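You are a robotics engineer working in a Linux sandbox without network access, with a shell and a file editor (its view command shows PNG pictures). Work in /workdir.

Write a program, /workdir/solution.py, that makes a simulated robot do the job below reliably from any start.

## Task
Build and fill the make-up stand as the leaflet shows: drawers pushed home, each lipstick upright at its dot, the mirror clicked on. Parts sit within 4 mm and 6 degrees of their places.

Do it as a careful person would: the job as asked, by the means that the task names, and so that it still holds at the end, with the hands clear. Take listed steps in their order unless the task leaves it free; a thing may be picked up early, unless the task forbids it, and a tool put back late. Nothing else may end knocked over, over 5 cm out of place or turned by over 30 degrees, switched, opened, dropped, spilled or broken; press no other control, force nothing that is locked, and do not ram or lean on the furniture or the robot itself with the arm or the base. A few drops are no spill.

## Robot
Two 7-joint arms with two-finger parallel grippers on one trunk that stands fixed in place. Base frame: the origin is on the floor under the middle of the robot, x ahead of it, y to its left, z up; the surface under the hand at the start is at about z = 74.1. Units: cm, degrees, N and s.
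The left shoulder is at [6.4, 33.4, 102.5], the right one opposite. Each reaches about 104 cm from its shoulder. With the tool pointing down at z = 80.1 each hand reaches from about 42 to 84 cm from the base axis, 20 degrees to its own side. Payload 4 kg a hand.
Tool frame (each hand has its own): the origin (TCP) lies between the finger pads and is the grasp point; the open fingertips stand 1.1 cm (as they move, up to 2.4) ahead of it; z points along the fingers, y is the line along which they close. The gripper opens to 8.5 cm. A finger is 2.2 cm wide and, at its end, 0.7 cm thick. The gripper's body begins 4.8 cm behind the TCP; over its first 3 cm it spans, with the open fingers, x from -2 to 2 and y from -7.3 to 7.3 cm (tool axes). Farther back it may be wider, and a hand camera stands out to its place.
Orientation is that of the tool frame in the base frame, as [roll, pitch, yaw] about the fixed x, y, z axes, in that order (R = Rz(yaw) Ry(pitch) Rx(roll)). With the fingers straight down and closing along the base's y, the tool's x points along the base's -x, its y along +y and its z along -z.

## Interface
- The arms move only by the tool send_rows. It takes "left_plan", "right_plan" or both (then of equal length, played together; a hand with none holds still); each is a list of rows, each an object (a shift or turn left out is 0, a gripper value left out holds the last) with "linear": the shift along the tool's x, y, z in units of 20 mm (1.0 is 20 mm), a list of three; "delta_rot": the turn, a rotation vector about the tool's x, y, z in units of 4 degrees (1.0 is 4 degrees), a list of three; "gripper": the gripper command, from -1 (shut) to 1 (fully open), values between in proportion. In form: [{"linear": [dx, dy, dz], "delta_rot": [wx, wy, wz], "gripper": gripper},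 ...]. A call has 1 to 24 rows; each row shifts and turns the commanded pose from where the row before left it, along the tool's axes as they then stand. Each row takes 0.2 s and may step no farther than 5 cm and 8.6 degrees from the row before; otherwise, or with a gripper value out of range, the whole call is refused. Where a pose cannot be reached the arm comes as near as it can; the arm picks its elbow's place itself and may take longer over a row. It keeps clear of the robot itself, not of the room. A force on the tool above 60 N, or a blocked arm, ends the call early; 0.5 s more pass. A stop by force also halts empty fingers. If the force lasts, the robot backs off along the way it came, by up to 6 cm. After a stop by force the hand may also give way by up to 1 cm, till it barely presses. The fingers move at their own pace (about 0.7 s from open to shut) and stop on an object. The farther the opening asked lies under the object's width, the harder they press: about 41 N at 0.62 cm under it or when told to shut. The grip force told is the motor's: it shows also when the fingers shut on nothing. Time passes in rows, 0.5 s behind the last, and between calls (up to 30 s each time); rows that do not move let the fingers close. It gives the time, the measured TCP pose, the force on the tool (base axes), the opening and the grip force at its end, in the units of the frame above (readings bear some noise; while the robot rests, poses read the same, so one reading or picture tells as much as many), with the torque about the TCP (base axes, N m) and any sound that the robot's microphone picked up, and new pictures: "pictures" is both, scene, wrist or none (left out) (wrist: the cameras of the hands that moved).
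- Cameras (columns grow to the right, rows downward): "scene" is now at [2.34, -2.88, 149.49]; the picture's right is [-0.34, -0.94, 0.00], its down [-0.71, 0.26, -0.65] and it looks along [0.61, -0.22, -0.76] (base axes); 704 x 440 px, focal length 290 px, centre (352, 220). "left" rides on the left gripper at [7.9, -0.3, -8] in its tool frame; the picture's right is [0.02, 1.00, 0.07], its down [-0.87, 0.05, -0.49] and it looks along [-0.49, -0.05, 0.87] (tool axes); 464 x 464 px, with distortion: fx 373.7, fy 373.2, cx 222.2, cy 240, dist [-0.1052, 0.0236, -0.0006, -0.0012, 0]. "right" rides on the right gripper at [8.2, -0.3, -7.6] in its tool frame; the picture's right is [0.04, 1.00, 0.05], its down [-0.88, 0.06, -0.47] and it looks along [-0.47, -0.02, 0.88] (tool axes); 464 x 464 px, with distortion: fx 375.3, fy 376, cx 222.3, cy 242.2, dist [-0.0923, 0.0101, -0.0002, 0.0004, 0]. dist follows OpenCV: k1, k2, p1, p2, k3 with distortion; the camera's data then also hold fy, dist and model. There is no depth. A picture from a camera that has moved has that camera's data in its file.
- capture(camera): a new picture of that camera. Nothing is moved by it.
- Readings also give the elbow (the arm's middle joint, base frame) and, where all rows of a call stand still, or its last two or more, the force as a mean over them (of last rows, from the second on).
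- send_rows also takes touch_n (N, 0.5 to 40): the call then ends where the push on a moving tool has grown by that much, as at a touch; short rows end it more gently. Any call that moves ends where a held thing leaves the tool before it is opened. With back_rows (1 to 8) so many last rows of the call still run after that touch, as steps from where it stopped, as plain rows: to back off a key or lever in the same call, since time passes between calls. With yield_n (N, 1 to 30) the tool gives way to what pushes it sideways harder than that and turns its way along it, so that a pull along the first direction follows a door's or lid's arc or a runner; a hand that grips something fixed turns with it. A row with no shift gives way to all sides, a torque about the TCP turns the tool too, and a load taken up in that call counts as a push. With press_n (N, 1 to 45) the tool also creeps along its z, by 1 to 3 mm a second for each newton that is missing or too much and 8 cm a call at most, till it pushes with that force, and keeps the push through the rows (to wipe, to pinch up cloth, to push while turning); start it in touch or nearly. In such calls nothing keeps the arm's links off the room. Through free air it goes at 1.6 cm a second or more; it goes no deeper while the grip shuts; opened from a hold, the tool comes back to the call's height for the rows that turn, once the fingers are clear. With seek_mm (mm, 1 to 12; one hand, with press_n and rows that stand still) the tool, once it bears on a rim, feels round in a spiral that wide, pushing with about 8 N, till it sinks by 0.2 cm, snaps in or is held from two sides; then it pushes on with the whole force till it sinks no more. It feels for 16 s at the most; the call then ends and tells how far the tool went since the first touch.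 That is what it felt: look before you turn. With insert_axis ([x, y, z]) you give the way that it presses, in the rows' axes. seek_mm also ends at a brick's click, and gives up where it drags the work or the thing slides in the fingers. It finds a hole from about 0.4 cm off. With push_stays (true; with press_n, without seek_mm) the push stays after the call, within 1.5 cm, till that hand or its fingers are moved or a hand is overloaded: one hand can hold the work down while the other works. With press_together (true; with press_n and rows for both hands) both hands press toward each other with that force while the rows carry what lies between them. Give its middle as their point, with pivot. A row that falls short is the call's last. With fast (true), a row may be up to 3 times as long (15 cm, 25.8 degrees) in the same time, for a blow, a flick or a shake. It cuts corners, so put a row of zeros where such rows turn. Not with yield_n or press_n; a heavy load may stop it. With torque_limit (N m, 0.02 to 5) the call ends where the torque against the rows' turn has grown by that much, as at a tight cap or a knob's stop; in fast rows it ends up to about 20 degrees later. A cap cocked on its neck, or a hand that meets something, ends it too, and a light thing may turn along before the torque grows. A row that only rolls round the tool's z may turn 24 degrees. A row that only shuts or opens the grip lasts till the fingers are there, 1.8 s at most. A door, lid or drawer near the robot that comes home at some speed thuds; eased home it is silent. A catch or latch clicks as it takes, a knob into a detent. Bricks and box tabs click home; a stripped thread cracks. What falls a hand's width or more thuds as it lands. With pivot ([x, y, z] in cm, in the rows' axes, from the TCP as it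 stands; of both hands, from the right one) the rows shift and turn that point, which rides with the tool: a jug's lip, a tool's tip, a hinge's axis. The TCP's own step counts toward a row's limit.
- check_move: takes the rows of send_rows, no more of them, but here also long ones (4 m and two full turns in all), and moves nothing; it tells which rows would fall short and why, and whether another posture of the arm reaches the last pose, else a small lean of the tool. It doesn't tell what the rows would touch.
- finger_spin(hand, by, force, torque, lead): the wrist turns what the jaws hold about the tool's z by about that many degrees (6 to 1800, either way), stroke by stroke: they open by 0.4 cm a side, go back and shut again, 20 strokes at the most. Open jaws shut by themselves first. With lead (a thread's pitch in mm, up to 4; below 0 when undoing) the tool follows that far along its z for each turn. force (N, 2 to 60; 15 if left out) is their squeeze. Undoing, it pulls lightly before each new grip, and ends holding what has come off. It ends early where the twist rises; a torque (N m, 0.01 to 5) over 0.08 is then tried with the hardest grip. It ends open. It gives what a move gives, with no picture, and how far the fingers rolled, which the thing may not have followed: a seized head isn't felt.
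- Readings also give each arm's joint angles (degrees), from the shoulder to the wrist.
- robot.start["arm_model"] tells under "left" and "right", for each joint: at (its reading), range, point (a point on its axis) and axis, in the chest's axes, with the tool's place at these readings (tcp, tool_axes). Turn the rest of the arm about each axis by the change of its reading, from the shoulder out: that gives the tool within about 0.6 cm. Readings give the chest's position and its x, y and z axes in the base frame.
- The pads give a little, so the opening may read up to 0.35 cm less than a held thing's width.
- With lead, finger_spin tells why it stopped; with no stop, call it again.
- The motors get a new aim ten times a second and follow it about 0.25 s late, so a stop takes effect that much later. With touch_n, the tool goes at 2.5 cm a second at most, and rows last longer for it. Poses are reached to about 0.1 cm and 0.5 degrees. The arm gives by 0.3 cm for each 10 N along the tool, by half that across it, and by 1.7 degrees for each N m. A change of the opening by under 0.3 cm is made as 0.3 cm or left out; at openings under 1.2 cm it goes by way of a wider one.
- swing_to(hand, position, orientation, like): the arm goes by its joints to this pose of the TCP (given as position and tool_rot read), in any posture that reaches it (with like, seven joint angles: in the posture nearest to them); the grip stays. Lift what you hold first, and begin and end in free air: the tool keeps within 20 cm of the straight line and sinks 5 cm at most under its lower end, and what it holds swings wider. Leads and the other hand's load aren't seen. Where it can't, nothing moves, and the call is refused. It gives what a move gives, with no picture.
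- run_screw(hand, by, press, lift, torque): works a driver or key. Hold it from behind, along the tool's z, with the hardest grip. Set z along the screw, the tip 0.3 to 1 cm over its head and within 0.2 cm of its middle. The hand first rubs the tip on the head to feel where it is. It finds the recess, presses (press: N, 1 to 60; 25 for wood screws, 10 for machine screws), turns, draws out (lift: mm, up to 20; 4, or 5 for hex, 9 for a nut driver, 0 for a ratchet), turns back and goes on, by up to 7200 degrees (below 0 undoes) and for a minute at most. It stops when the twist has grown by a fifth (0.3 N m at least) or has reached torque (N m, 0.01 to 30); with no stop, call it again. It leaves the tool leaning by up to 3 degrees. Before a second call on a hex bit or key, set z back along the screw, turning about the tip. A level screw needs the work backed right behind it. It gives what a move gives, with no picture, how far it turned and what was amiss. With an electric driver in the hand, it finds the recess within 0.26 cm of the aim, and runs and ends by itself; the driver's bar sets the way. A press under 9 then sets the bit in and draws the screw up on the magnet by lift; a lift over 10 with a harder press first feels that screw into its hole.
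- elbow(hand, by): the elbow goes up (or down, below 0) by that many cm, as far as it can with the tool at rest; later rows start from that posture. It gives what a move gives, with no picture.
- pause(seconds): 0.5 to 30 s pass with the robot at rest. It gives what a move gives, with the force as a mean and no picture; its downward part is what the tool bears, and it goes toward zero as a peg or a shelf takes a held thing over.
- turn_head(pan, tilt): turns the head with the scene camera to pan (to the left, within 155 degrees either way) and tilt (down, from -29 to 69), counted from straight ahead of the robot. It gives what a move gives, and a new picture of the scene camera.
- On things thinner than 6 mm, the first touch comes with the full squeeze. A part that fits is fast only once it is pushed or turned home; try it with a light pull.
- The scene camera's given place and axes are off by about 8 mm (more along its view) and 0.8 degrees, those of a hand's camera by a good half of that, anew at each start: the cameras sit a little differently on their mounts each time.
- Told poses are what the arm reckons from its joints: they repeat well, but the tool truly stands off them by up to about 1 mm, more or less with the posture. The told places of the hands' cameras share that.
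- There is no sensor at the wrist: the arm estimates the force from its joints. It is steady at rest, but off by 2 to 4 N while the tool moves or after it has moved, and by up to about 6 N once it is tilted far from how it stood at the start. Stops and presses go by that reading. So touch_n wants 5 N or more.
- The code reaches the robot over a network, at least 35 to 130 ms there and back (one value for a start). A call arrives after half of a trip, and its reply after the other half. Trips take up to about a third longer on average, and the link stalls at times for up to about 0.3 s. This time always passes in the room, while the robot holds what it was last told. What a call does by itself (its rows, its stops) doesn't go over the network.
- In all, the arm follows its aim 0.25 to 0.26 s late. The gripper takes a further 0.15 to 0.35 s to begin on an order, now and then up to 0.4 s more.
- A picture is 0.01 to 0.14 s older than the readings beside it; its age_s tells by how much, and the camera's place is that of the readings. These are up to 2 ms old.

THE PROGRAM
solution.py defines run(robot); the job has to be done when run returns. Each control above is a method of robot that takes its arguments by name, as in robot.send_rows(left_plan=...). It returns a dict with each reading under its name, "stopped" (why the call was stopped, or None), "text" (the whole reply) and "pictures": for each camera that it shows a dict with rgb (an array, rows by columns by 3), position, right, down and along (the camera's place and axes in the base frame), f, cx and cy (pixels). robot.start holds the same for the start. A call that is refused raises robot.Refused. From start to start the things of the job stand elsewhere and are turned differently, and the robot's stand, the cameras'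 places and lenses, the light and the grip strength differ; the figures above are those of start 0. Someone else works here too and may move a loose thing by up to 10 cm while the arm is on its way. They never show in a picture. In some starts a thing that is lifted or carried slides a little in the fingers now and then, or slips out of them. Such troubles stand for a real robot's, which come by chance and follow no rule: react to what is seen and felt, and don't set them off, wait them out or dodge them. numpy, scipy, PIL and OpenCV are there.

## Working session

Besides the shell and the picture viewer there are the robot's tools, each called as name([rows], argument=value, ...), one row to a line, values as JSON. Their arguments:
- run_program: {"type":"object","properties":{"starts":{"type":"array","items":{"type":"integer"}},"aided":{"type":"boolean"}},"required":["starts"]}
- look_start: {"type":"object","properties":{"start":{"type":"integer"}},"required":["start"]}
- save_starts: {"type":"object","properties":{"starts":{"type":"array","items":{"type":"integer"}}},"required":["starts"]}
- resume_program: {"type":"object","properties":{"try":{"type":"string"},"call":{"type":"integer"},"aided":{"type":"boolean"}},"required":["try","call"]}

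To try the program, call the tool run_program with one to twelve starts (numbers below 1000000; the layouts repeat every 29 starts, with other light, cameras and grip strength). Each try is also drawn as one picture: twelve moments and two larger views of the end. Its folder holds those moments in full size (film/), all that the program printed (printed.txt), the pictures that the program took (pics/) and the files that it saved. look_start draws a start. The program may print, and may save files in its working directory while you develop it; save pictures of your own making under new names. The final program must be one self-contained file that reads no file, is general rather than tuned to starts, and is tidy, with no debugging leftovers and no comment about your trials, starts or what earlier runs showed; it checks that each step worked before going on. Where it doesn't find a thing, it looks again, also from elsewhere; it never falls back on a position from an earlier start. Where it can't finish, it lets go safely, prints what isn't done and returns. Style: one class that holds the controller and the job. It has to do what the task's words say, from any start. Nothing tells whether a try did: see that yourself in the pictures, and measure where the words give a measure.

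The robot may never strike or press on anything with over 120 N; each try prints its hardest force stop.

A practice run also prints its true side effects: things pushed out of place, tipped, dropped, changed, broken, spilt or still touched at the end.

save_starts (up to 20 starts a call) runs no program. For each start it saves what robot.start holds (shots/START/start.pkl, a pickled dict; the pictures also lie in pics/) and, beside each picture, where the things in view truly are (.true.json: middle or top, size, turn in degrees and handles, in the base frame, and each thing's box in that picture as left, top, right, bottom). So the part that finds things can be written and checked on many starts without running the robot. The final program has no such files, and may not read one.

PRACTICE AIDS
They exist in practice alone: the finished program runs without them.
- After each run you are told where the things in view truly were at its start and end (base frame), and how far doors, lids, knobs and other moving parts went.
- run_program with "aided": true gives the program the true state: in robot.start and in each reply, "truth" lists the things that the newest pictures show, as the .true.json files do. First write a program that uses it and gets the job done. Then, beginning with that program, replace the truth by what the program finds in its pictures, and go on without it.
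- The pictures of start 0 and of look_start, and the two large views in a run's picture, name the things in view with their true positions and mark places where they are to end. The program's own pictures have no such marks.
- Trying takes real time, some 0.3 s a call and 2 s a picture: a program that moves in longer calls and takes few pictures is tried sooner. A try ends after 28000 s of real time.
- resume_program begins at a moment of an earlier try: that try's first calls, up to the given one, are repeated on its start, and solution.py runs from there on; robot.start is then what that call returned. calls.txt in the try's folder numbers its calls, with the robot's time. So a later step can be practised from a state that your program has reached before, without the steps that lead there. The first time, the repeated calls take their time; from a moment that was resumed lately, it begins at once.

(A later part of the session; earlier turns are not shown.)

```bash
cd /workdir && cat src/h_hold.py src/i_plan.py src/j_put.py
```

```text
    # ------------------------------------------------------------ measuring

    def measure(self, views, items, spreads):
        """Fits things to close views, as the first view's arm reckons; returns the support of each."""
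        free = [(item, self.spread(item, spread), item.pose) for item, spread in zip(items, spreads)]
        for item, spread, _ in free:
            all_seen = sightings(views, [item], self.things)
            if all_seen:
                search(all_seen, item, spread, lambda seen: leverage(seen, placed(seen.subject, seen.view)))
        errors = [(view.error, ARM_ERROR, pose()) for view in views[1:]]
        for tolerances in ((3, 2, 1.5), (1.2, 1, .8, .8)):
            all_seen = sightings(views, items, self.things)
            adjust(all_seen, free + errors, tolerances)
        shares = [support([seen for seen in all_seen if seen.subject is item])[0] for item in items]
        log('measure', *[w for (i, _, p), s in zip(free, shares) for w in (i.name, s, difference(p, i.pose))], *[difference(pose(), v.error.pose) for v in views[1:]])  #D
        log_fit(self, items[0].name.split()[0], views, items)  #D
        return shares

    def landmark(self):
        """The part by which the whole stand is placed: the deck once it is on, else the base."""
        return [part for part in self.stand if part.name in ('base', 'deck')][-1]

    def measure_at_stand(self, views, items, spreads):
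        landmark = self.landmark()
        before = landmark.pose
        *shares, share = self.measure(views, items + [landmark], spreads + [ON_TABLE / [2, 2, 1, 1, 1, 3]])
        if share < .4:
            landmark.pose = before
            raise RuntimeError('the stand is not where it was')
        for part in self.stand:
            if all(part is not item for item in items + [landmark]):
                part.pose = landmark.pose @ inverse(before) @ part.pose
        return shares

    def both_views(self, hand, part, low_end=99):
        """A picture of a part by the hand that works on it, and one from the side by the other hand."""
        tool = self.tool(hand)
        points = apply(self.where(part), spread_out(part.shape.skin[part.shape.skin[:, 2] < low_end], 60))
        own_ray = unit(points.mean(0) - (tool @ self.mounts[hand].told)[:3, 3])

        def dislike(rays):
            return 14 * (1 - abs(rays @ tool[:3, 1])) + 20 * (rays @ own_ray) ** 2

        aside = self.look_at(points, 20 + part.shape.radius, dislike, [OTHER[hand]])
        return [self.picture(hand)] + aside

    # ------------------------------------------------------------ planning grips

    def size_grips(self):
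        """Gives each grip its tool pose in the part's frame, and keeps those in which only the pads touch the part."""
        for kind in self.kinds.values():
            sized = []
            for grip in kind.grips:
                width = grip.width * self.scale
                frame = pose(grip.point * self.scale) @ grip.axes @ shift(z=1 - fingertip(width))
                points = apply(inverse(frame), kind.shape.skin)
                beyond = (abs(points[:, 1]) > width / 2 + .06) | (points[:, 2] < -4.2)
                if gap_to(hand_shape(round(width, 1)), pose(), points[beyond], 1) > .25:
                    sized.append(Record(**{**vars(grip), 'width': width, 'frame': frame}))
            kind.grips = sized

    def hold_costs(self, hand, tools):
        tilts = np.degrees(np.arccos(np.clip(-tools[:, 2, 2], -1, 1)))
        near = (tilts < 72) & (norm(tools[:, :3, 3] - WRIST_TO_TCP * tools[:, :3, 2] - shoulder(hand), axis=1) < UPPER_ARM + FOREARM)
        costs = np.full(len(tools), np.inf)
        if near.any():
            costs[near] = self.strain(hand, tools[near]) + .002 * tilts[near] ** 2
        return costs

    def holds(self, part, hand, places, grip):
        """The ways for a hand to reach a part with one grip at any of the places, the cheapest first."""
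        poses = (np.array(places)[:, None] @ self.kinds[part.name].turns).reshape(-1, 4, 4)
        costs = self.hold_costs(hand, poses @ grip.frame) + grip.cost / 2
        return [Record(hand=hand, grip=grip, pose=poses[i], place=i * len(places) // len(poses), cost=costs[i], opening=None)
                for i in np.argsort(costs) if costs[i] < np.inf]

    def fit_hand(self, part, frame, grip, points, rises=(0, 2.5, 5)):
        """What it costs to have the hand on a part at a pose, and the opening to come and go with."""
        tool = frame @ grip.frame
        shut = self.clearance(hand_shape(round(grip.width, 1)), [shift(z=rise) @ tool for rise in rises], points, 1.5)
        best = -1., None
        for play in (1.2, .7, .35, .17) if shut > .08 else ():
            opening = round(min(grip.width + 2 * play, WIDE_OPEN), 1)
            body, way_in = hand_shape(opening), [tool @ shift(z=-back) for back in (0, 1.5, 3.5, STAND_OFF)]
            around = self.clearance(body, way_in, points, 1.5)
            own = self.clearance(body, way_in, apply(frame, part.shape.skin), play)
            best = max(best, (min(around, shut, 1.3 * own), opening))
            if around > play:
                break
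        return (2.5 / best[0] - 1.6 if best[0] > .08 else np.inf), best[1]

    def best_hold(self, part, holds, points, limit=np.inf, extra=lambda hold: 0.):
        """The cheapest of the holds for which there is room, if it costs less than the limit."""
        best = None
        for hold in holds:
            if hold.cost >= limit:
                break
            hold.cost += extra(hold)
            if hold.cost < limit:
                squeeze, hold.opening = self.fit_hand(part, hold.pose, hold.grip, points)
                hold.cost += squeeze
            if hold.cost < limit:
                best, limit = hold, hold.cost
        return best

    def plan_carry(self, part, places, extra=lambda hold: 0., limit=np.inf):
        """The best way for one hand to take a part to one of the places, or None; extra adds to the cost of the last hold."""
        points, best = self.obstacles([part]), None
        pairs = [(self.holds(part, hand, [part.pose], grip), self.holds(part, hand, places, grip))
                 for hand in SIDES for grip in self.kinds[part.name].grips]
        for takes, puts in sorted(filter(all, pairs), key=lambda pair: pair[0][0].cost + pair[1][0].cost):
            take = self.best_hold(part, takes, points, limit - puts[0].cost)
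            put = take and self.best_hold(part, puts, points, limit - take.cost, extra)
            if put:
                limit = take.cost + put.cost
                best = Record(part=part, take=take, put=put, meeting=None, cost=limit)
        log_plan(best, part)  #D
        return best

    def plan_handover(self, part, places, extra=lambda hold: 0., limit=np.inf):
        """The best way to take a part with one hand and put it in one of the places with the other, or None."""
        kind, points, best = self.kinds[part.name], self.obstacles([part]), None
        takes, puts = ([hold for hand in SIDES for grip in kind.grips
                        for hold in [self.best_hold(part, self.holds(part, hand, poses, grip), points, limit - HANDOVER, more)]
                        if hold] for poses, more in (([part.pose], lambda hold: 0.), (places, extra)))
        pairs = [(take, put) for take in takes for put in puts if take.hand != put.hand]
        for take, put in sorted(pairs, key=lambda pair: pair[0].cost + pair[1].cost):
            cost = take.cost + put.cost + HANDOVER
            for turned in kind.turns[::max(kind.symmetry // 4, 1)] if cost + 6 < limit else ():
                meeting = self.plan_meeting(part, take, put, turned, points)
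                if meeting and cost + meeting.cost < limit:
                    limit = cost + meeting.cost
                    best = Record(part=part, take=take, put=put, meeting=meeting, cost=limit)
        log_plan(best, part)  #D
        return best

    def plan_meeting(self, part, take, put, turned, points):
        """Where in the air two hands can both hold a part, as the hold of the second; None if they are in each other's way."""
        frames = {take.hand: take.grip.frame, put.hand: turned @ put.grip.frame}
        left, right = (apply(frames[hand], [(0, 0, 1), (0, 0, -6), (0, 0, -16)]) for hand in SIDES)
        if (norm(left - right, axis=1) < [2.4, 5.5, 11.5]).any():
            return None
        giver = np.vstack([apply(frames[take.hand], hand_shape(round(take.grip.width + play, 1), True).skin) for play in (0, 1.2)])
        opening = round(min(put.grip.width + 1.4, WIDE_OPEN), 1)
        gap = min(gap_to(hand_shape(opening), frames[put.hand] @ shift(z=-back), giver, 2.5) for back in (0, 3, STAND_OFF))
        if gap < .8:
            return None
        level = aligning(left[2] - right[2], Y)
        ahead = apply(level, (left + right)[0] - (left + right)[2])
        level = turn(Y, heading([-ahead[2], ahead[0]])) @ level @ pose(-(left + right)[0] / 2)
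        choices = np.array(list(itertools.product((56, 48, 64), (0, -14, 14), (20, 28, 36), (0, -25, 25), (0, -25, -50), (0, -30, 30))))
        poses = np.array([shift(x, y, self.height + z) @ turn(Z, yaw) @ turn(Y, pitch) @ turn(X, roll)
                          for x, y, z, roll, pitch, yaw in choices]) @ level
        costs = sum(self.strain(hand, poses @ frames[hand], 12) for hand in SIDES) + abs(choices - choices[0]) @ [0, .1, .3, .03, .03, .03]
        for index in np.argsort(costs)[:np.isfinite(costs).sum()]:
            bodies = [(part.shape, poses[index])] + [(hand_shape(WIDE_OPEN), poses[index] @ frames[hand]) for hand in SIDES]
            if all(self.clearance(body, [frame], points, 4) > 3.9 for body, frame in bodies):
                return Record(hand=put.hand, grip=put.grip, offered=poses[index], pose=poses[index] @ turned, opening=opening,
                              cost=costs[index] / 2 + 8 / gap - 3.2)
        return None

    # ------------------------------------------------------------ taking and putting

    def grasp(self, part, hold):
        """Closes a hand on a part, after a close look at where it is now."""
        hand, frame, turned = hold.hand, hold.grip.frame, inverse(self.where(part)) @ hold.pose
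        turned = min(self.kinds[part.name].turns, key=lambda option: apart(option, turned)[1])
        goal = self.where(part) @ turned @ frame
        self.set_opening(hand, hold.opening)
        self.travel(hand, goal @ shift(z=-STAND_OFF), [goal, shift(z=8) @ goal])
        upward = abs(self.where(part)[2, :3])
        spread = np.r_[.25, .25, .25, 2, 2, 2] if part.hand else np.r_[.3 - .26 * upward, .3 + 2 * upward]
        if self.measure([self.picture(hand)], [part], [spread])[0] < .4:
            raise RuntimeError(f'the {part.name} is not where it was')
        part.pose = part.pose @ turned
        goal = self.where(part) @ frame
        lead = self.steer(hand, goal @ shift(z=-4.2), 2 * Z, (hold.opening - hold.grip.width) / 7)
        if self.move(hand, pose(lead) @ goal, touch_n=9) and apart(self.tool(hand), goal)[0] > .5:
            self.move(hand, goal @ shift(z=-STAND_OFF))
            raise RuntimeError(f'the fingers met something on their way to the {part.name}')
        self.set_opening(hand, 0)
        if abs(self.opening(hand) + .1 - hold.grip.width) > .35 or self.opening(hand) < .06:
            self.let_go(hand, hold.opening)
            raise RuntimeError(f'the fingers did not close on the {part.name}')
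        sliding = difference(frame, inverse(self.where(part)) @ self.tool(hand)) * [1, 0, 1, 0, 1, 0]
        part.pose, part.hand, part.grip = inverse(nudged(frame, sliding)), hand, hold.grip

    def fetch(self, plan):
        """Gets a part into the hand that is to put it down."""
        part, hand = plan.part, plan.take.hand
        self.grasp(part, plan.take)
        self.move(hand, shift(z=part.sunk + 3) @ self.aims[hand], step=.8)
        part.sunk = 0.
        self.check_held(part)
        if plan.meeting:
            self.travel(hand, plan.meeting.offered @ inverse(part.pose))
            self.check_held(part)
            self.grasp(part, plan.meeting)
            self.let_go(hand, plan.take.grip.width + 1.2)
            self.park(hand)
            self.check_held(part)

    def check_held(self, part):
        if self.opening(part.hand) < .06:
            raise RuntimeError(f'the {part.name} has slipped out of the fingers')

    def let_go(self, hand, opening):
        self.set_opening(hand, opening)
        for part in self.held(hand):
            part.pose, part.hand = self.where(part), None
        self.move(hand, self.aims[hand] @ shift(z=-STAND_OFF), step=1.2)

    def steer(self, hand, goal, tip, tolerance=.05):
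        """Moves to a pose and takes out the arm's lag until a point on the tool is in place; returns the offset of the aim."""
        lead = np.zeros(3)
        for _ in range(4):
            self.move(hand, pose(lead) @ goal, step=.7)
            miss = apply(goal, tip) - apply(self.tool(hand), tip)
            if norm(miss * [1, 1, .5]) < tolerance:
                break
            lead += .7 * miss
        return lead

    def lower(self, part, end, depth, force=14):
        """Lowers a held part into a seat of that depth; returns how far it stops short."""
        hand, goal = part.hand, end @ inverse(part.pose)
        lead = self.steer(hand, shift(z=depth + .3) @ goal, part.pose[:3, 3])
        self.move(hand, pose(lead - .06 * Z) @ goal, step=.22, touch_n=force)
        return self.where(part)[2, 3] - end[2, 3]

    def in_hand_spread(self, part):
        return np.r_[.25 - .19 * part.grip.closing, .6 + 2 * part.grip.closing]

    def sight(self, part):
        """Measures a held part against the stand, and the mirror also against its post, which has play."""
        self.check_held(part)
        items, spreads = [part], [self.in_hand_spread(part)]
        if part.name == 'mirror':
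            items, spreads = items + [part.place.host.part], spreads + [[.08, .08, .05, 1, 1, 1.5]]
        self.measure_at_stand(self.both_views(part.hand, part, 3.5), items, spreads)

    def insert(self, part, put):
        """Lowers a held part into its seat in the stand."""
        hand, depth = part.hand, self.kinds[part.name].depth * self.scale
        turned, goal = inverse(seat_of(part.place)) @ put.pose, put.pose @ inverse(part.pose)
        hover = pose((depth + 1.8) * Z + .9 * (part.name == 'back panel') * self.base.pose[:3, 1])
        self.travel(hand, hover @ goal, [goal, goal @ shift(z=-STAND_OFF)])
        for _ in range(4):
            self.sight(part)
            end = seat_of(part.place) @ turned
            if self.lower(part, end, depth) > .25:
                self.play({hand: [self.aims[hand]] * 2}, press_n=12 if part.name != 'mirror' else 38, seek_mm=4)
            short = self.where(part)[2, 3] - end[2, 3]
            log('short', part.name, short)  #D
            if short < .25:
                return
            self.move(hand, shift(z=depth + 1.5 - short) @ self.aims[hand], step=.8)
        raise RuntimeError(f'the {part.name} does not go in')

    def slide_in(self, drawer, put):
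        """Leads a held drawer into its bay, as far as the hand has room."""
        hand, rear = drawer.hand, drawer.shape.high[1] * Y

        def tool_at(out, rise=.15):
            return seat_of(drawer.place) @ shift(0, -out, rise) @ inverse(drawer.pose)

        last = norm(difference(put.pose, seat_of(drawer.place))[:3])
        self.travel(hand, tool_at(DRAWN_OUT * self.scale), [tool_at(last)])
        self.sight(drawer)
        lead = self.steer(hand, tool_at(DRAWN_OUT * self.scale - .5), apply(drawer.pose, rear), .07)
        self.move(hand, pose(lead) @ tool_at(11 * self.scale), step=.35, touch_n=7)
        self.sight(drawer)
        self.move(hand, pose(lead) @ tool_at(last, .08), step=.5, touch_n=9)
        log('slid', difference(seat_of(drawer.place), self.where(drawer)))  #D

    def plan_push(self, drawer):
        """The hand and the pose of its shut fingers, in the drawer's frame, with which to push on the knob."""
        fist, points, options = hand_shape(0.), self.obstacles([drawer]), []
        ends = np.array([seat_of(drawer.place), drawer.pose @ shift(y=-1.5)])
        for grip in grips(0, X, [0], [-13], [3.5], leans=range(-30, 61, 15)) + grips(0, Y, [0], [-13], [3], 2):
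            frame = pose(grip.point * self.scale) @ grip.axes @ shift(z=1 - fingertip(0))
            for _ in range(6):
                frame = shift(y=gap_to(fist, frame, drawer.shape.skin, 9)) @ frame
            free = self.clearance(fist, ends @ frame, points, 1.5)
            options += [(self.strain(hand, ends @ frame).sum() + grip.cost + .002 * grip.lean ** 2 + 2.5 / free, hand, frame)
                        for hand in SIDES if free > .25]
        cost, hand, frame = min(options, key=lambda option: option[0], default=(np.inf, None, None))
        if cost == np.inf:
            raise RuntimeError('no hand reaches the knob')
        return hand, frame

    def push_home(self, drawer):
        hand, frame = self.plan_push(drawer)
        self.set_opening(hand, 0)
        self.travel(hand, drawer.pose @ shift(0, -1.5, 4) @ frame)
        self.move(hand, drawer.pose @ shift(y=-1.5) @ frame)
        more = 0.
        for _ in range(4):
            self.move(hand, seat_of(drawer.place) @ shift(y=more) @ frame, step=.35, touch_n=7)
            drawer.pose = seat_of(drawer.place)
            self.move(hand, drawer.pose @ shift(y=-1.5) @ frame)
            gap = -self.misplacement(drawer, hand)[1]
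            if gap < .13:
                break
            more += gap
        self.move(hand, shift(z=6) @ self.aims[hand])
        return hand

    def misplacement(self, part, hand):
        """Looks at a part in the stand; returns the step from its seat to where it is."""
        share, = self.measure_at_stand(self.both_views(hand, part), [part], [[.15, .15, .15, 2, 2, 2]])
        if share < .4:
            raise RuntimeError(f'the {part.name} is not in its place')
        part.pose = min(part.pose @ self.kinds[part.name].turns, key=lambda frame: apart(frame, seat_of(part.place))[1])
        step = self.spread(part, difference(seat_of(part.place), part.pose))
        log('PLACED', part.name, step)  #D
        return step
```

```bash
cd /workdir && cat src/k_room.py src/m_job.py src/z_log.py dry.py build.py sub.py
```

```text
    # ------------------------------------------------------------ making room

    def floor_plan(self):
        """Points that cover, seen from above, the holders and each loose thing."""
        clouds = [(None, self.holders)] + [(item, apply(item.pose, item.shape.skin)) for item in self.loose()]
        return [(item, np.unique(np.round(points[:, :2] / .8) * .8, axis=0)) for item, points in clouds if len(points)]

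    def in_the_way(self, floor_plan, frames, area, margin):
        """The things that come within the margin of an area of the stand, with the stand at any of the frames."""
        return [item for item, points in floor_plan if plan_gaps(frames, points, area * self.scale).min() < margin]

    def reach_rating(self):
        """Returns a function that rates a pose of the stand by how hard the remaining parts are to bring there."""
        tools, entries, takes, firsts = [], [], [], []
        for place in self.open_places():
            part, kind = self.loose(place.name)[0], self.kinds[place.name]
            firsts.append(len(tools))
            typical = {(tuple(grip.closing), round(grip.lean / 20), grip.flip): grip
                       for grip in sorted(kind.grips, key=lambda grip: -grip.cost - abs(grip.lean) / 100) if grip.cost < 8}
            for grip in typical.values():
                take = [min([hold.cost for hold in self.holds(part, hand, [part.pose], grip)], default=np.inf) for hand in SIDES]
                for turned in kind.turns[::max(kind.symmetry // 8, 1)]:
                    tools.append(place.on_base @ turned @ grip.frame)
                    entries.append(shift(y=-DRAWN_OUT * self.scale) if place.name == 'drawer' else shift(z=4))
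                    takes.append(take)
        tools, takes = np.vstack([tools, np.array(entries) @ tools]), np.array(takes).T

        def rating(frame):
            puts = np.array([self.hold_costs(hand, frame @ tools).reshape(2, -1).max(0) for hand in SIDES])
            direct = np.minimum.reduceat(takes + puts, firsts, 1)
            passed = np.minimum.reduceat(takes, firsts, 1) + np.minimum.reduceat(puts, firsts, 1)[::-1] + 2 * HANDOVER
            return np.minimum(np.minimum(direct, passed).min(0), 300).sum() / 2

        return rating

    def plan_stand(self):
        """The way along which to slide the base to where both hands reach it well and the drawers have room in front."""
        start, floor_plan, rating = levelled(self.base.pose, self.height), self.floor_plan(), self.reach_rating()
        corners = np.array([(x, y, 0) for x in FOOTPRINT[0] for y in FOOTPRINT[1]]) * self.scale
        staying = [(item, points) for item, points in floor_plan if not item or item.name not in ('upright', 'back panel', 'deck')]
        tall = np.vstack([points for item, points in staying if item and item.shape.high[2] > 7.5])
        options = []
        for x, y, angle in itertools.product(range(-30, 13, 3), range(-21, 22, 3), range(-165, 166, 15)):
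            count = int(np.ceil(np.hypot(x, y) / 2 + abs(angle) / 8))
            way = [shift(x * t, y * t) @ start @ turn(Z, angle * t) for t in (1,)]
            if count and min(map(self.inland, apply(way[-1], corners))) < -1:
                continue
            way = [shift(x * t, y * t) @ start @ turn(Z, angle * t) for t in np.linspace(0, 1, count + 1)]
            blockers = self.in_the_way(staying, way[-1:], FORECOURT, 1.3)
            if all(map(self.movable, blockers)) and count:
                blockers += self.in_the_way(floor_plan, way[1:], FOOTPRINT, 1.3)
            if all(map(self.movable, blockers)):
                crowding = max(7 - plan_gaps(way[-1:], tall, FORECOURT * self.scale).min(), 0) ** 2
                options.append((12 * len(set(map(id, blockers))) + 12 * (count > 0) + .7 * count + crowding, way))
        best = np.inf, [start]
        for effort, way in sorted(options, key=lambda option: option[0])[:1200]:
            if effort + 30 < best[0]:
                best = min(best, (effort + rating(way[-1]), way), key=lambda option: option[0])
        log('stand', len(options), 'stay', rating(start), 'best', best[0], rating(best[1][-1]), start, best[1][-1])  #D
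        return best[1]

    def inland(self, point):
        """How far a point lies within the patch of the table over which the things were spread."""
        return cv2.pointPolygonTest(self.patch, (float(point[0]), float(point[1])), True)

    def movable(self, item):
        return bool(item) and item.name.endswith(('lipstick', 'drawer'))

    def put_aside(self, item, way):
        """Stands a thing on a free spot of the table, out of the stand's way and off its forecourt."""
        others = KDTree(np.vstack([points for other, points in self.floor_plan() if other is not item]))
        outline = np.unique(np.round(item.shape.skin * [1, 1, 0]), axis=0)
        here, spots, costs = levelled(item.pose, self.height), [], []
        for x, y, angle in itertools.product(range(-40, 41, 2), range(-60, 61, 2), (0, -45, 45, 90) if item.name == 'drawer' else (0,)):
            spot = shift(x, y) @ here @ turn(Z, angle)
            if self.inland(spot[:3, 3]) > item.shape.high[0] - 1 and others.query(spot[:2, 3])[0] > item.shape.high[0] + 1.5:
                points = apply(spot, outline)[:, :2]
                gap = min(others.query(points)[0].min(), plan_gaps(way, points, FOOTPRINT * self.scale).min(),
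                          plan_gaps(way[-1:], points, FORECOURT * self.scale).min())
                stretch = min(norm((spot[:3, 3] - shoulder(hand))[:2]) for hand in SIDES)
                if gap > 1.8:
                    spots.append(spot)
                    costs.append(30 / min(gap, 6) + .15 * np.hypot(x, y) + .02 * abs(angle) + .5 * max(stretch - 64, 0))
        order = np.argsort(costs)[:120:3]
        plan = len(order) and self.plan_carry(item, [spots[i] for i in order], lambda hold: costs[order[hold.place]])
        if not plan:
            raise RuntimeError(f'there is no room to put the {item.name} aside')
        log('ASIDE', item.name, plan.put.pose)  #D
        self.fetch(plan)
        self.set_down(item, plan.put)

    def set_down(self, item, put):
        hand = item.hand
        self.travel(hand, shift(z=3) @ put.pose @ inverse(item.pose))
        self.check_held(item)
        self.measure(self.both_views(hand, item), [item], [self.in_hand_spread(item)])
        self.lower(item, put.pose, .3, 6)
        self.let_go(hand, put.opening)
        item.pose = levelled(item.pose, self.height)

    def drag(self, way):
        """Slides the base by an upright that sits in it, as far along the way as one grip goes; returns the rest."""
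        upright, points, best = self.stand[-1], self.obstacles(self.stand), None
        frames = np.array(way) @ inverse(self.base.pose)
        for hand, grip in itertools.product(SIDES, self.kinds['upright'].grips):
            for hold in self.holds(upright, hand, [upright.pose], grip) if grip.cost == 0 else ():
                costs = self.hold_costs(hand, frames @ hold.pose @ grip.frame)
                rolls = posture(hand, frames @ hold.pose @ grip.frame)[:, 6]
                hold.count = np.argmin(np.r_[(costs < 14) & (abs(np.unwrap(rolls, period=360)) < 180), False])
                hold.cost += 10 * (len(way) - hold.count) + costs[:hold.count].max(initial=0)
                if hold.count > 1 and (not best or hold.cost < best.cost):
                    tools = frames[:hold.count] @ hold.pose @ grip.frame
                    if self.clearance(hand_shape(3.), tools, points, 1) > .5:
                        best, hold.opening = hold, 3.
        if not best:
            raise RuntimeError('no hand can slide the base any farther')
        log('DRAG', best.hand, best.grip.lean, best.count, len(way))  #D
        self.grasp(upright, best)
        tools = list(frames[:best.count] @ self.aims[best.hand])
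        if self.arm_gap(best.hand, tools) < 5:
            self.park(OTHER[best.hand])
        start = self.tool(best.hand)
        self.play({best.hand: [nudged(first, difference(first, second) * t) for first, second in zip(tools, tools[1:])
                               for t in (.25, .5, .75, 1)]}, touch_n=14)
        self.base.pose = levelled(self.tool(best.hand) @ inverse(start) @ self.base.pose, self.height)
        self.let_go(best.hand, best.opening)
        self.measure(self.both_views(best.hand, self.base), [self.base], [ON_TABLE])
        upright.pose = self.base.pose @ upright.place.seat
        return way[best.count - 1:]

    def settle_stand(self):
        """Brings the base, with the first upright in it, to a good place for the rest of the work."""
        way = self.plan_stand()
        for item in self.in_the_way(self.floor_plan(), way[1:], FOOTPRINT, 1.3) if len(way) > 1 else ():
            self.put_aside(item, way)
        while len(way) > 1:
            way = self.drag(way)

    # ------------------------------------------------------------ the job

    def loose(self, name=None):
        return [item for item in self.things if name in (None, item.name) and not item.hand
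                and all(item is not part for part in self.stand)]

    def lay_out_places(self):
        """The places of all parts, each with its step in the leaflet and its pose on the part that carries it."""
        def add(step, name, host, *seat):
            seat = pose(np.array(seat) * self.scale)
            self.places.append(Record(step=step, name=name, host=host, seat=seat, on_base=host.on_base @ seat, part=None))
            return self.places[-1]

        base = Record(part=self.base, on_base=pose())
        for x in SLOTS:
            add(2, 'upright', base, x, SLOT_Y, BASE_TOP - TAB)
        add(3, 'back panel', base, 0, GROOVE_Y, BASE_TOP - TAB)
        deck = add(4, 'deck', base, 0, SLOT_Y, BASE_TOP + STOREY)
        for x in BAYS:
            add(5, 'drawer', base, x, DRAWER_Y, BASE_TOP)
        for shade, x in zip(SHADES, HOLES):
            add(6, shade + ' lipstick', deck, x, HOLE_Y, DECK_TOP)
        for name, xs in CUPS.items():
            for x in xs:
                add(7, name, deck, x, CUP_Y, DECK_TOP)
        add(9, 'mirror', add(8, 'post', deck, 0, CUP_Y, DECK_TOP), 0, 0, POST_TOP)

    def open_places(self):
        return [place for place in self.places if not place.part]

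    def plan_delivery(self, places):
        """The cheapest plan to fill one of the places, or None."""
        best = None
        for planner, place in itertools.product((self.plan_carry, self.plan_handover), places):
            for part in self.loose(place.name):
                ends, extra = [seat_of(place)], lambda hold: 0.
                if place.name == 'drawer':
                    ends, entry = [ends[0] @ shift(y=-out) for out in (3, 5)], ends[0] @ shift(0, -DRAWN_OUT * self.scale, .15)
                    points = self.obstacles(self.stand + [part])
                    if self.clearance(part.shape, [entry @ shift(0, y, z) for y, z in ((0, 0), (3, 0), (0, 4))], points, 1) < .6:
                        continue

                    def extra(hold):
                        cost = 2 * hold.place + self.strain(hold.hand, (entry @ hold.grip.frame)[None])[0]
                        return cost + self.fit_hand(part, entry, hold.grip, points)[0] if cost < np.inf else cost

                limit = best.cost if best else np.inf
                plan = planner(part, ends, extra, limit) if planner == self.plan_carry or limit > HANDOVER + 8 else None
                if plan:
                    best, plan.place = plan, place
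        return best

    def deliver(self, places):
        """Fills one of the places, or else makes room for that."""
        plan = self.plan_delivery(places)
        if not plan:
            floor_plan = [(item, points) for item, points in self.floor_plan() if self.movable(item)]
            area = FORECOURT if places[0].name == 'drawer' else FOOTPRINT
            blockers = self.in_the_way(floor_plan, [self.base.pose], area, 1.) or self.in_the_way(floor_plan, [self.base.pose], area, 4)
            if not blockers:
                raise RuntimeError(f'no hand can bring the {places[0].name} to its place')
            return self.put_aside(min(blockers, key=lambda item: item.shape.radius), [self.base.pose])
        part, hand = plan.part, plan.put.hand
        log_plan(plan, part, 'CHOSEN')  #D
        part.place = plan.place
        self.fetch(plan)
        (self.slide_in if part.name == 'drawer' else self.insert)(part, plan.put)
        self.let_go(hand, plan.put.opening)
        if part.name == 'drawer':
            self.push_home(part)
        else:
            self.misplacement(part, hand)
        self.stand.append(part)
        plan.place.part = part

    def work(self):
        if not self.stand:
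            self.survey()
            self.size_grips()
            self.stand = [self.base]
            self.lay_out_places()
        self.build()

    def build(self):
        while self.open_places():
            step = min(place.step for place in self.open_places())
            log_point(self, step)  #D
            if len(self.stand) == 2 and not self.settled:
                self.settled = True
                self.settle_stand()
            else:
                self.deliver([place for place in self.open_places() if place.step == step])
        log_point(self, 'end')  #D
        for hand in SIDES:
            self.park(hand)


# ---------------------------------------------------------------- development only
import pickle, time, os, traceback
np.set_printoptions(precision=2, suppress=True, linewidth=200)
LOG = Record(file=None, t0=time.time(), calls=0, shots=0, talk=False)


def log(*words):
    def text(w):
        if isinstance(w, (float, np.floating)): return f'{w:.2f}'
        if isinstance(w, np.ndarray) and w.shape == (4, 4): return text(np.r_[w[:3, 3], Rotation.from_matrix(w[:3, :3]).as_euler('xyz', degrees=True).round(1)])
        if isinstance(w, np.ndarray): return '[' + ' '.join(f'{x:g}' for x in (w.ravel().round(2) + 0.)) + ']'
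        return str(w)
    print(f'{LOG.calls} {time.time() - LOG.t0:.0f}s', *map(text, words), file=LOG.file, flush=True)


def log_play(self, paths, opening, options):
    if LOG.file:
        for h in paths:
            t = self.tool(h)
            log('   .', h[0], len(paths[h]), t[:3, 3], 'err', t[:3, 3] - self.aims[h][:3, 3], apart(t, self.aims[h])[1], 'F', np.array(self.state[h + '_wrist_force']),
                'open', self.opening(h), options or '', (self.state['stopped'] or '').replace('; the commanded pose is now the measured one', '').replace('the force on the tool changed by as much as was asked', 'touch'), *[l for l in self.state['text'].split('\n') if 'sound' in l or 'heard' in l or 'click' in l or 'thud' in l])


def log_survey(self, views):
    if LOG.file:
        pickle.dump({k: v for k, v in self.__dict__.items() if k != 'robot'}, open('world.pkl', 'wb'))


def log_plan(plan, part, tag='plan'):
    if LOG.file or LOG.talk:
        log(tag, part.name, *([w for h in (plan.take, plan.put) for w in (h.hand, h.grip.point, h.grip.lean, h.cost, h.opening)] + ['meet', plan.meeting and plan.meeting.pose, 'cost', plan.cost] if plan else [None]))


def log_point(self, *words):
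    if LOG.file:
        pickle.dump({k: v for k, v in self.__dict__.items() if k != 'robot'}, open(f'state_{LOG.calls}.pkl', 'wb')); log('POINT', *words)


def overlay(view, all_seen, k=2):
    im = cv2.resize((255 * (view.rgb[:, :, ::-1] / 255) ** .8).astype(np.uint8), None, fx=k, fy=k, interpolation=cv2.INTER_CUBIC)
    for s in all_seen:
        if s.view is view:
            match(s, 1.)
            for p, o, w in zip(s.pixels, s.offsets, s.strength):
                cv2.circle(im, tuple(np.rint(((p + .5) * k - .5) * 8).astype(int).tolist()), 9, (0, 255, 0) if abs(o) < 1.2 and w > .4 else (0, 0, 255), -1, cv2.LINE_AA, 3)
    return im


def log_fit(self, tag, views, items):
    if LOG.file and views:
        os.makedirs('fits', exist_ok=True)
        seen = sightings(views, items, self.things)
        cv2.imwrite(f'fit_{LOG.calls:04d}_{tag}.jpg', np.hstack([overlay(v, seen) for v in views]), [1, 88])
        light = [Record(**{**v.__dict__, 'smooth': None, 'tones': None, 'rgb': cv2.imencode('.png', v.rgb)[1], 'hands': [(h.hand, 2 * abs(h.shape.points[:, 1]).min()) for h in v.hands]}) for v in views]
        with open('fits.pkl', 'ab') as f:
            pickle.dump(dict(call=LOG.calls, tag=tag, views=light, scale=self.scale, height=self.height, items=[[t is i for t in self.things].index(True) for i in items],
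                             things=[(t.name, t.pose, t.hand, t.sunk) for t in self.things]), f)


class Recorder:
    def __init__(self, robot):
        self.robot, self.start, self.Refused = robot, robot.start, robot.Refused
        self.file = open('tape.pkl', 'wb'); self.keep('start', {}, robot.start)

    def keep(self, name, kw, reply):
        reply = dict(reply, pictures={k: dict(p, rgb=cv2.imencode('.png', p['rgb'])[1]) for k, p in (reply.get('pictures') or {}).items()})
        pickle.dump((name, kw, reply), self.file); self.file.flush()

    def __getattr__(self, name):
        def call(**kw):
            reply = getattr(self.robot, name)(**kw); LOG.calls += 1; self.keep(name, kw, reply)
            return reply
        return call
import sys,os; os.environ['OMP_NUM_THREADS']=os.environ['OPENBLAS_NUM_THREADS']='1'
import dev
from dev import *
class Dry(StandBuilder):
    def picture(self,hand):
        return Record(told=self.tool(hand)@self.mounts[hand].told,name=hand)
    def measure(self,views,items,spreads,*a,**k):
        for t in items:
            if not t.hand and getattr(t,'place',None) and t.name!='drawer':
                S=min(seat_of(t.place)@self.kinds[t.name].turns,key=lambda f:apart(f,t.pose)[1])
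                if apart(S,t.pose)[0]<.5: t.pose=S
        if len(views)<2 and len(items)>1: self.blind.append(items[0].name)
        return [1.]*len(items)
    def grasp(self,part,hold): self.w=hold.grip.width; super().grasp(part,hold); self.w=0; self.grasps+=1
    def read_dots(self): pass
    def inspect(self,*a): return []
    def recover(self,*a): raise
class Fake:
    class Refused(Exception): pass
    def __init__(self,p): self.p=p; self.rows=0
    def send_rows(self,**kw):
        p=self.p; s=dict(p.state,stopped=None,text='click'); LOG.calls+=1
        for h in SIDES:
            if h+'_plan' in kw:
                T=p.tool(h)
                for r in kw[h+'_plan']:
                    st=np.r_[np.array(r['linear'])*2,np.array(r['delta_rot'])*4]; assert norm(st[:3])<5 and norm(st[3:])<8.6,st
                    T=nudged(T,st); self.rows+=1
                    if 'gripper' in r: s[h+'_opening']=max((r['gripper']+1)/2*8.5,p.w if r['gripper']==-1 else 0)
                s[h+'_position']=T[:3,3]; s[h+'_tool_rot']=Rotation.from_matrix(T[:3,:3]).as_euler('xyz',degrees=True); s[h+'_joint angles']=posture(h,[T])[0]
        return s
def one(i):
    LOG.file=open(f'/workdir/w/dry{i}.txt','w'); LOG.calls=0; LOG.t0=t0=time.time(); dev.log_point=lambda s,*w: log('POINT',*w); dev.log_play=lambda *a:0
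    p=ready(f'/workdir/w/{i}.pkl'); p.__class__=Dry; p.robot=Fake(p); p.w=0; p.grasps=0; p.blind=[]; p.state=dict(p.state)
    for h,side in SIDES.items():
        p.parks[h][1,3]=side*max(44,side*p.base.pose[1,3]+42); T=p.aims[h]=p.parks[h].copy()
        p.state.update({h+'_position':T[:3,3],h+'_tool_rot':Rotation.from_matrix(T[:3,:3]).as_euler('xyz',degrees=True),h+'_joint angles':posture(h,[T])[0]})
    err=''
    try: p.build()
    except Exception as e: err=repr(e)+' in '+'>'.join(f.name for f in traceback.extract_tb(e.__traceback__)[2:]); log(traceback.format_exc()); pickle.dump({k:v for k,v in p.__dict__.items() if k!='robot'},open(f'/workdir/w/fail{i}.pkl','wb'))
    L=open(LOG.file.name).read().split('\n'); C=[l.split() for l in L if 'CHOSEN' in l]
    hard=[f"{w[3]}{float(w[-1]):.0f}{'' if w[-3]=='None' else 'H'}" for w in C if float(w[-1])>24]
    faults=[round(float(l.split()[5]),1) for l in L if 'travel fault' in l and float(l.split()[5])>4]
    return f"{i}: {len(p.stand)-1}/19 grasps {p.grasps} drags {sum('DRAG' in l for l in L)} rows {p.robot.rows} {time.time()-t0:.0f}s {' '.join(hard)} faults {faults} {'blind '+str(p.blind) if p.blind else ''} {err}"
if __name__=='__main__':
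    import multiprocessing as mp
    ids=sys.argv[1:] or sorted((os.path.basename(f)[:-4] for f in glob.glob('/workdir/w/[0-9]*.pkl')),key=int)
    with mp.Pool(2) as P:
        for r in P.imap(one,ids): print(r,flush=True)
import glob,sys,re
src=''.join(open(f).read() for f in sorted(glob.glob('/workdir/src/[a-y]_*.py')) if 't_mot' not in f)
if 'final' in sys.argv:
    src=''.join(l for l in src.splitlines(True) if not l.rstrip().endswith('#D'))
else:
    entry=(sys.argv[1:] or ['work'])[0]
    src+=open('/workdir/src/z_log.py').read()+(open('/workdir/extra.py').read() if entry!='work' else '')+f'''

def run(robot):
    LOG.file = open('log.txt', 'w'); LOG.t0 = time.time()
    if robot.start.get('time_s', 1) > 0:
        builder = StandBuilder.__new__(StandBuilder); path = open('/workdir/resume.txt').read().strip()
        builder.__dict__.update(pickle.load(open(path, 'rb')), robot=Recorder(robot)); log('resumed', path)
        LOG.calls = int(path.split('_')[-1][:-4]) if 'state_' in path else 0
    else:
        builder = StandBuilder(Recorder(robot))
    try:
        builder.{entry}()
    except Exception:
        log(traceback.format_exc()); print(traceback.format_exc()[-120:])
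    print('calls', LOG.calls, 'real', round(time.time() - LOG.t0))
'''
open('/workdir/solution.py','w').write(src); compile(src,'solution.py','exec'); print(len(src.splitlines()),'lines')
def sub(f,a,b,n=1):
    f='/workdir/'+f if '.' in f else __import__('glob').glob(f'/workdir/src/{f}_*.py')[0]
    s=open(f).read(); assert s.count(a)==n or (n==0 and a in s),(f,s.count(a),a); open(f,'w').write(s.replace(a,b))
def redef(f,name,text):
    """replace a function or method by name"""
    import re,glob
    f=glob.glob(f'/workdir/src/{f}_*.py')[0]; L=open(f).read().split('\n')
    i=[k for k,l in enumerate(L) if re.match(r'( {4})?def '+name+r'\(',l)]; assert len(i)==1,(name,i); i=i[0]
    ind=len(L[i])-len(L[i].lstrip()); j=i+1
    while j<len(L) and (not L[j].strip() or len(L[j])-len(L[j].lstrip())>ind): j+=1
    while not L[j-1].strip(): j-=1
    new=text.strip('\n').split('\n') if text.strip() else []
    if not new:
        while j<len(L) and not L[j].strip(): j+=1
    open(f,'w').write('\n'.join(L[:i]+new+L[j:]))
```

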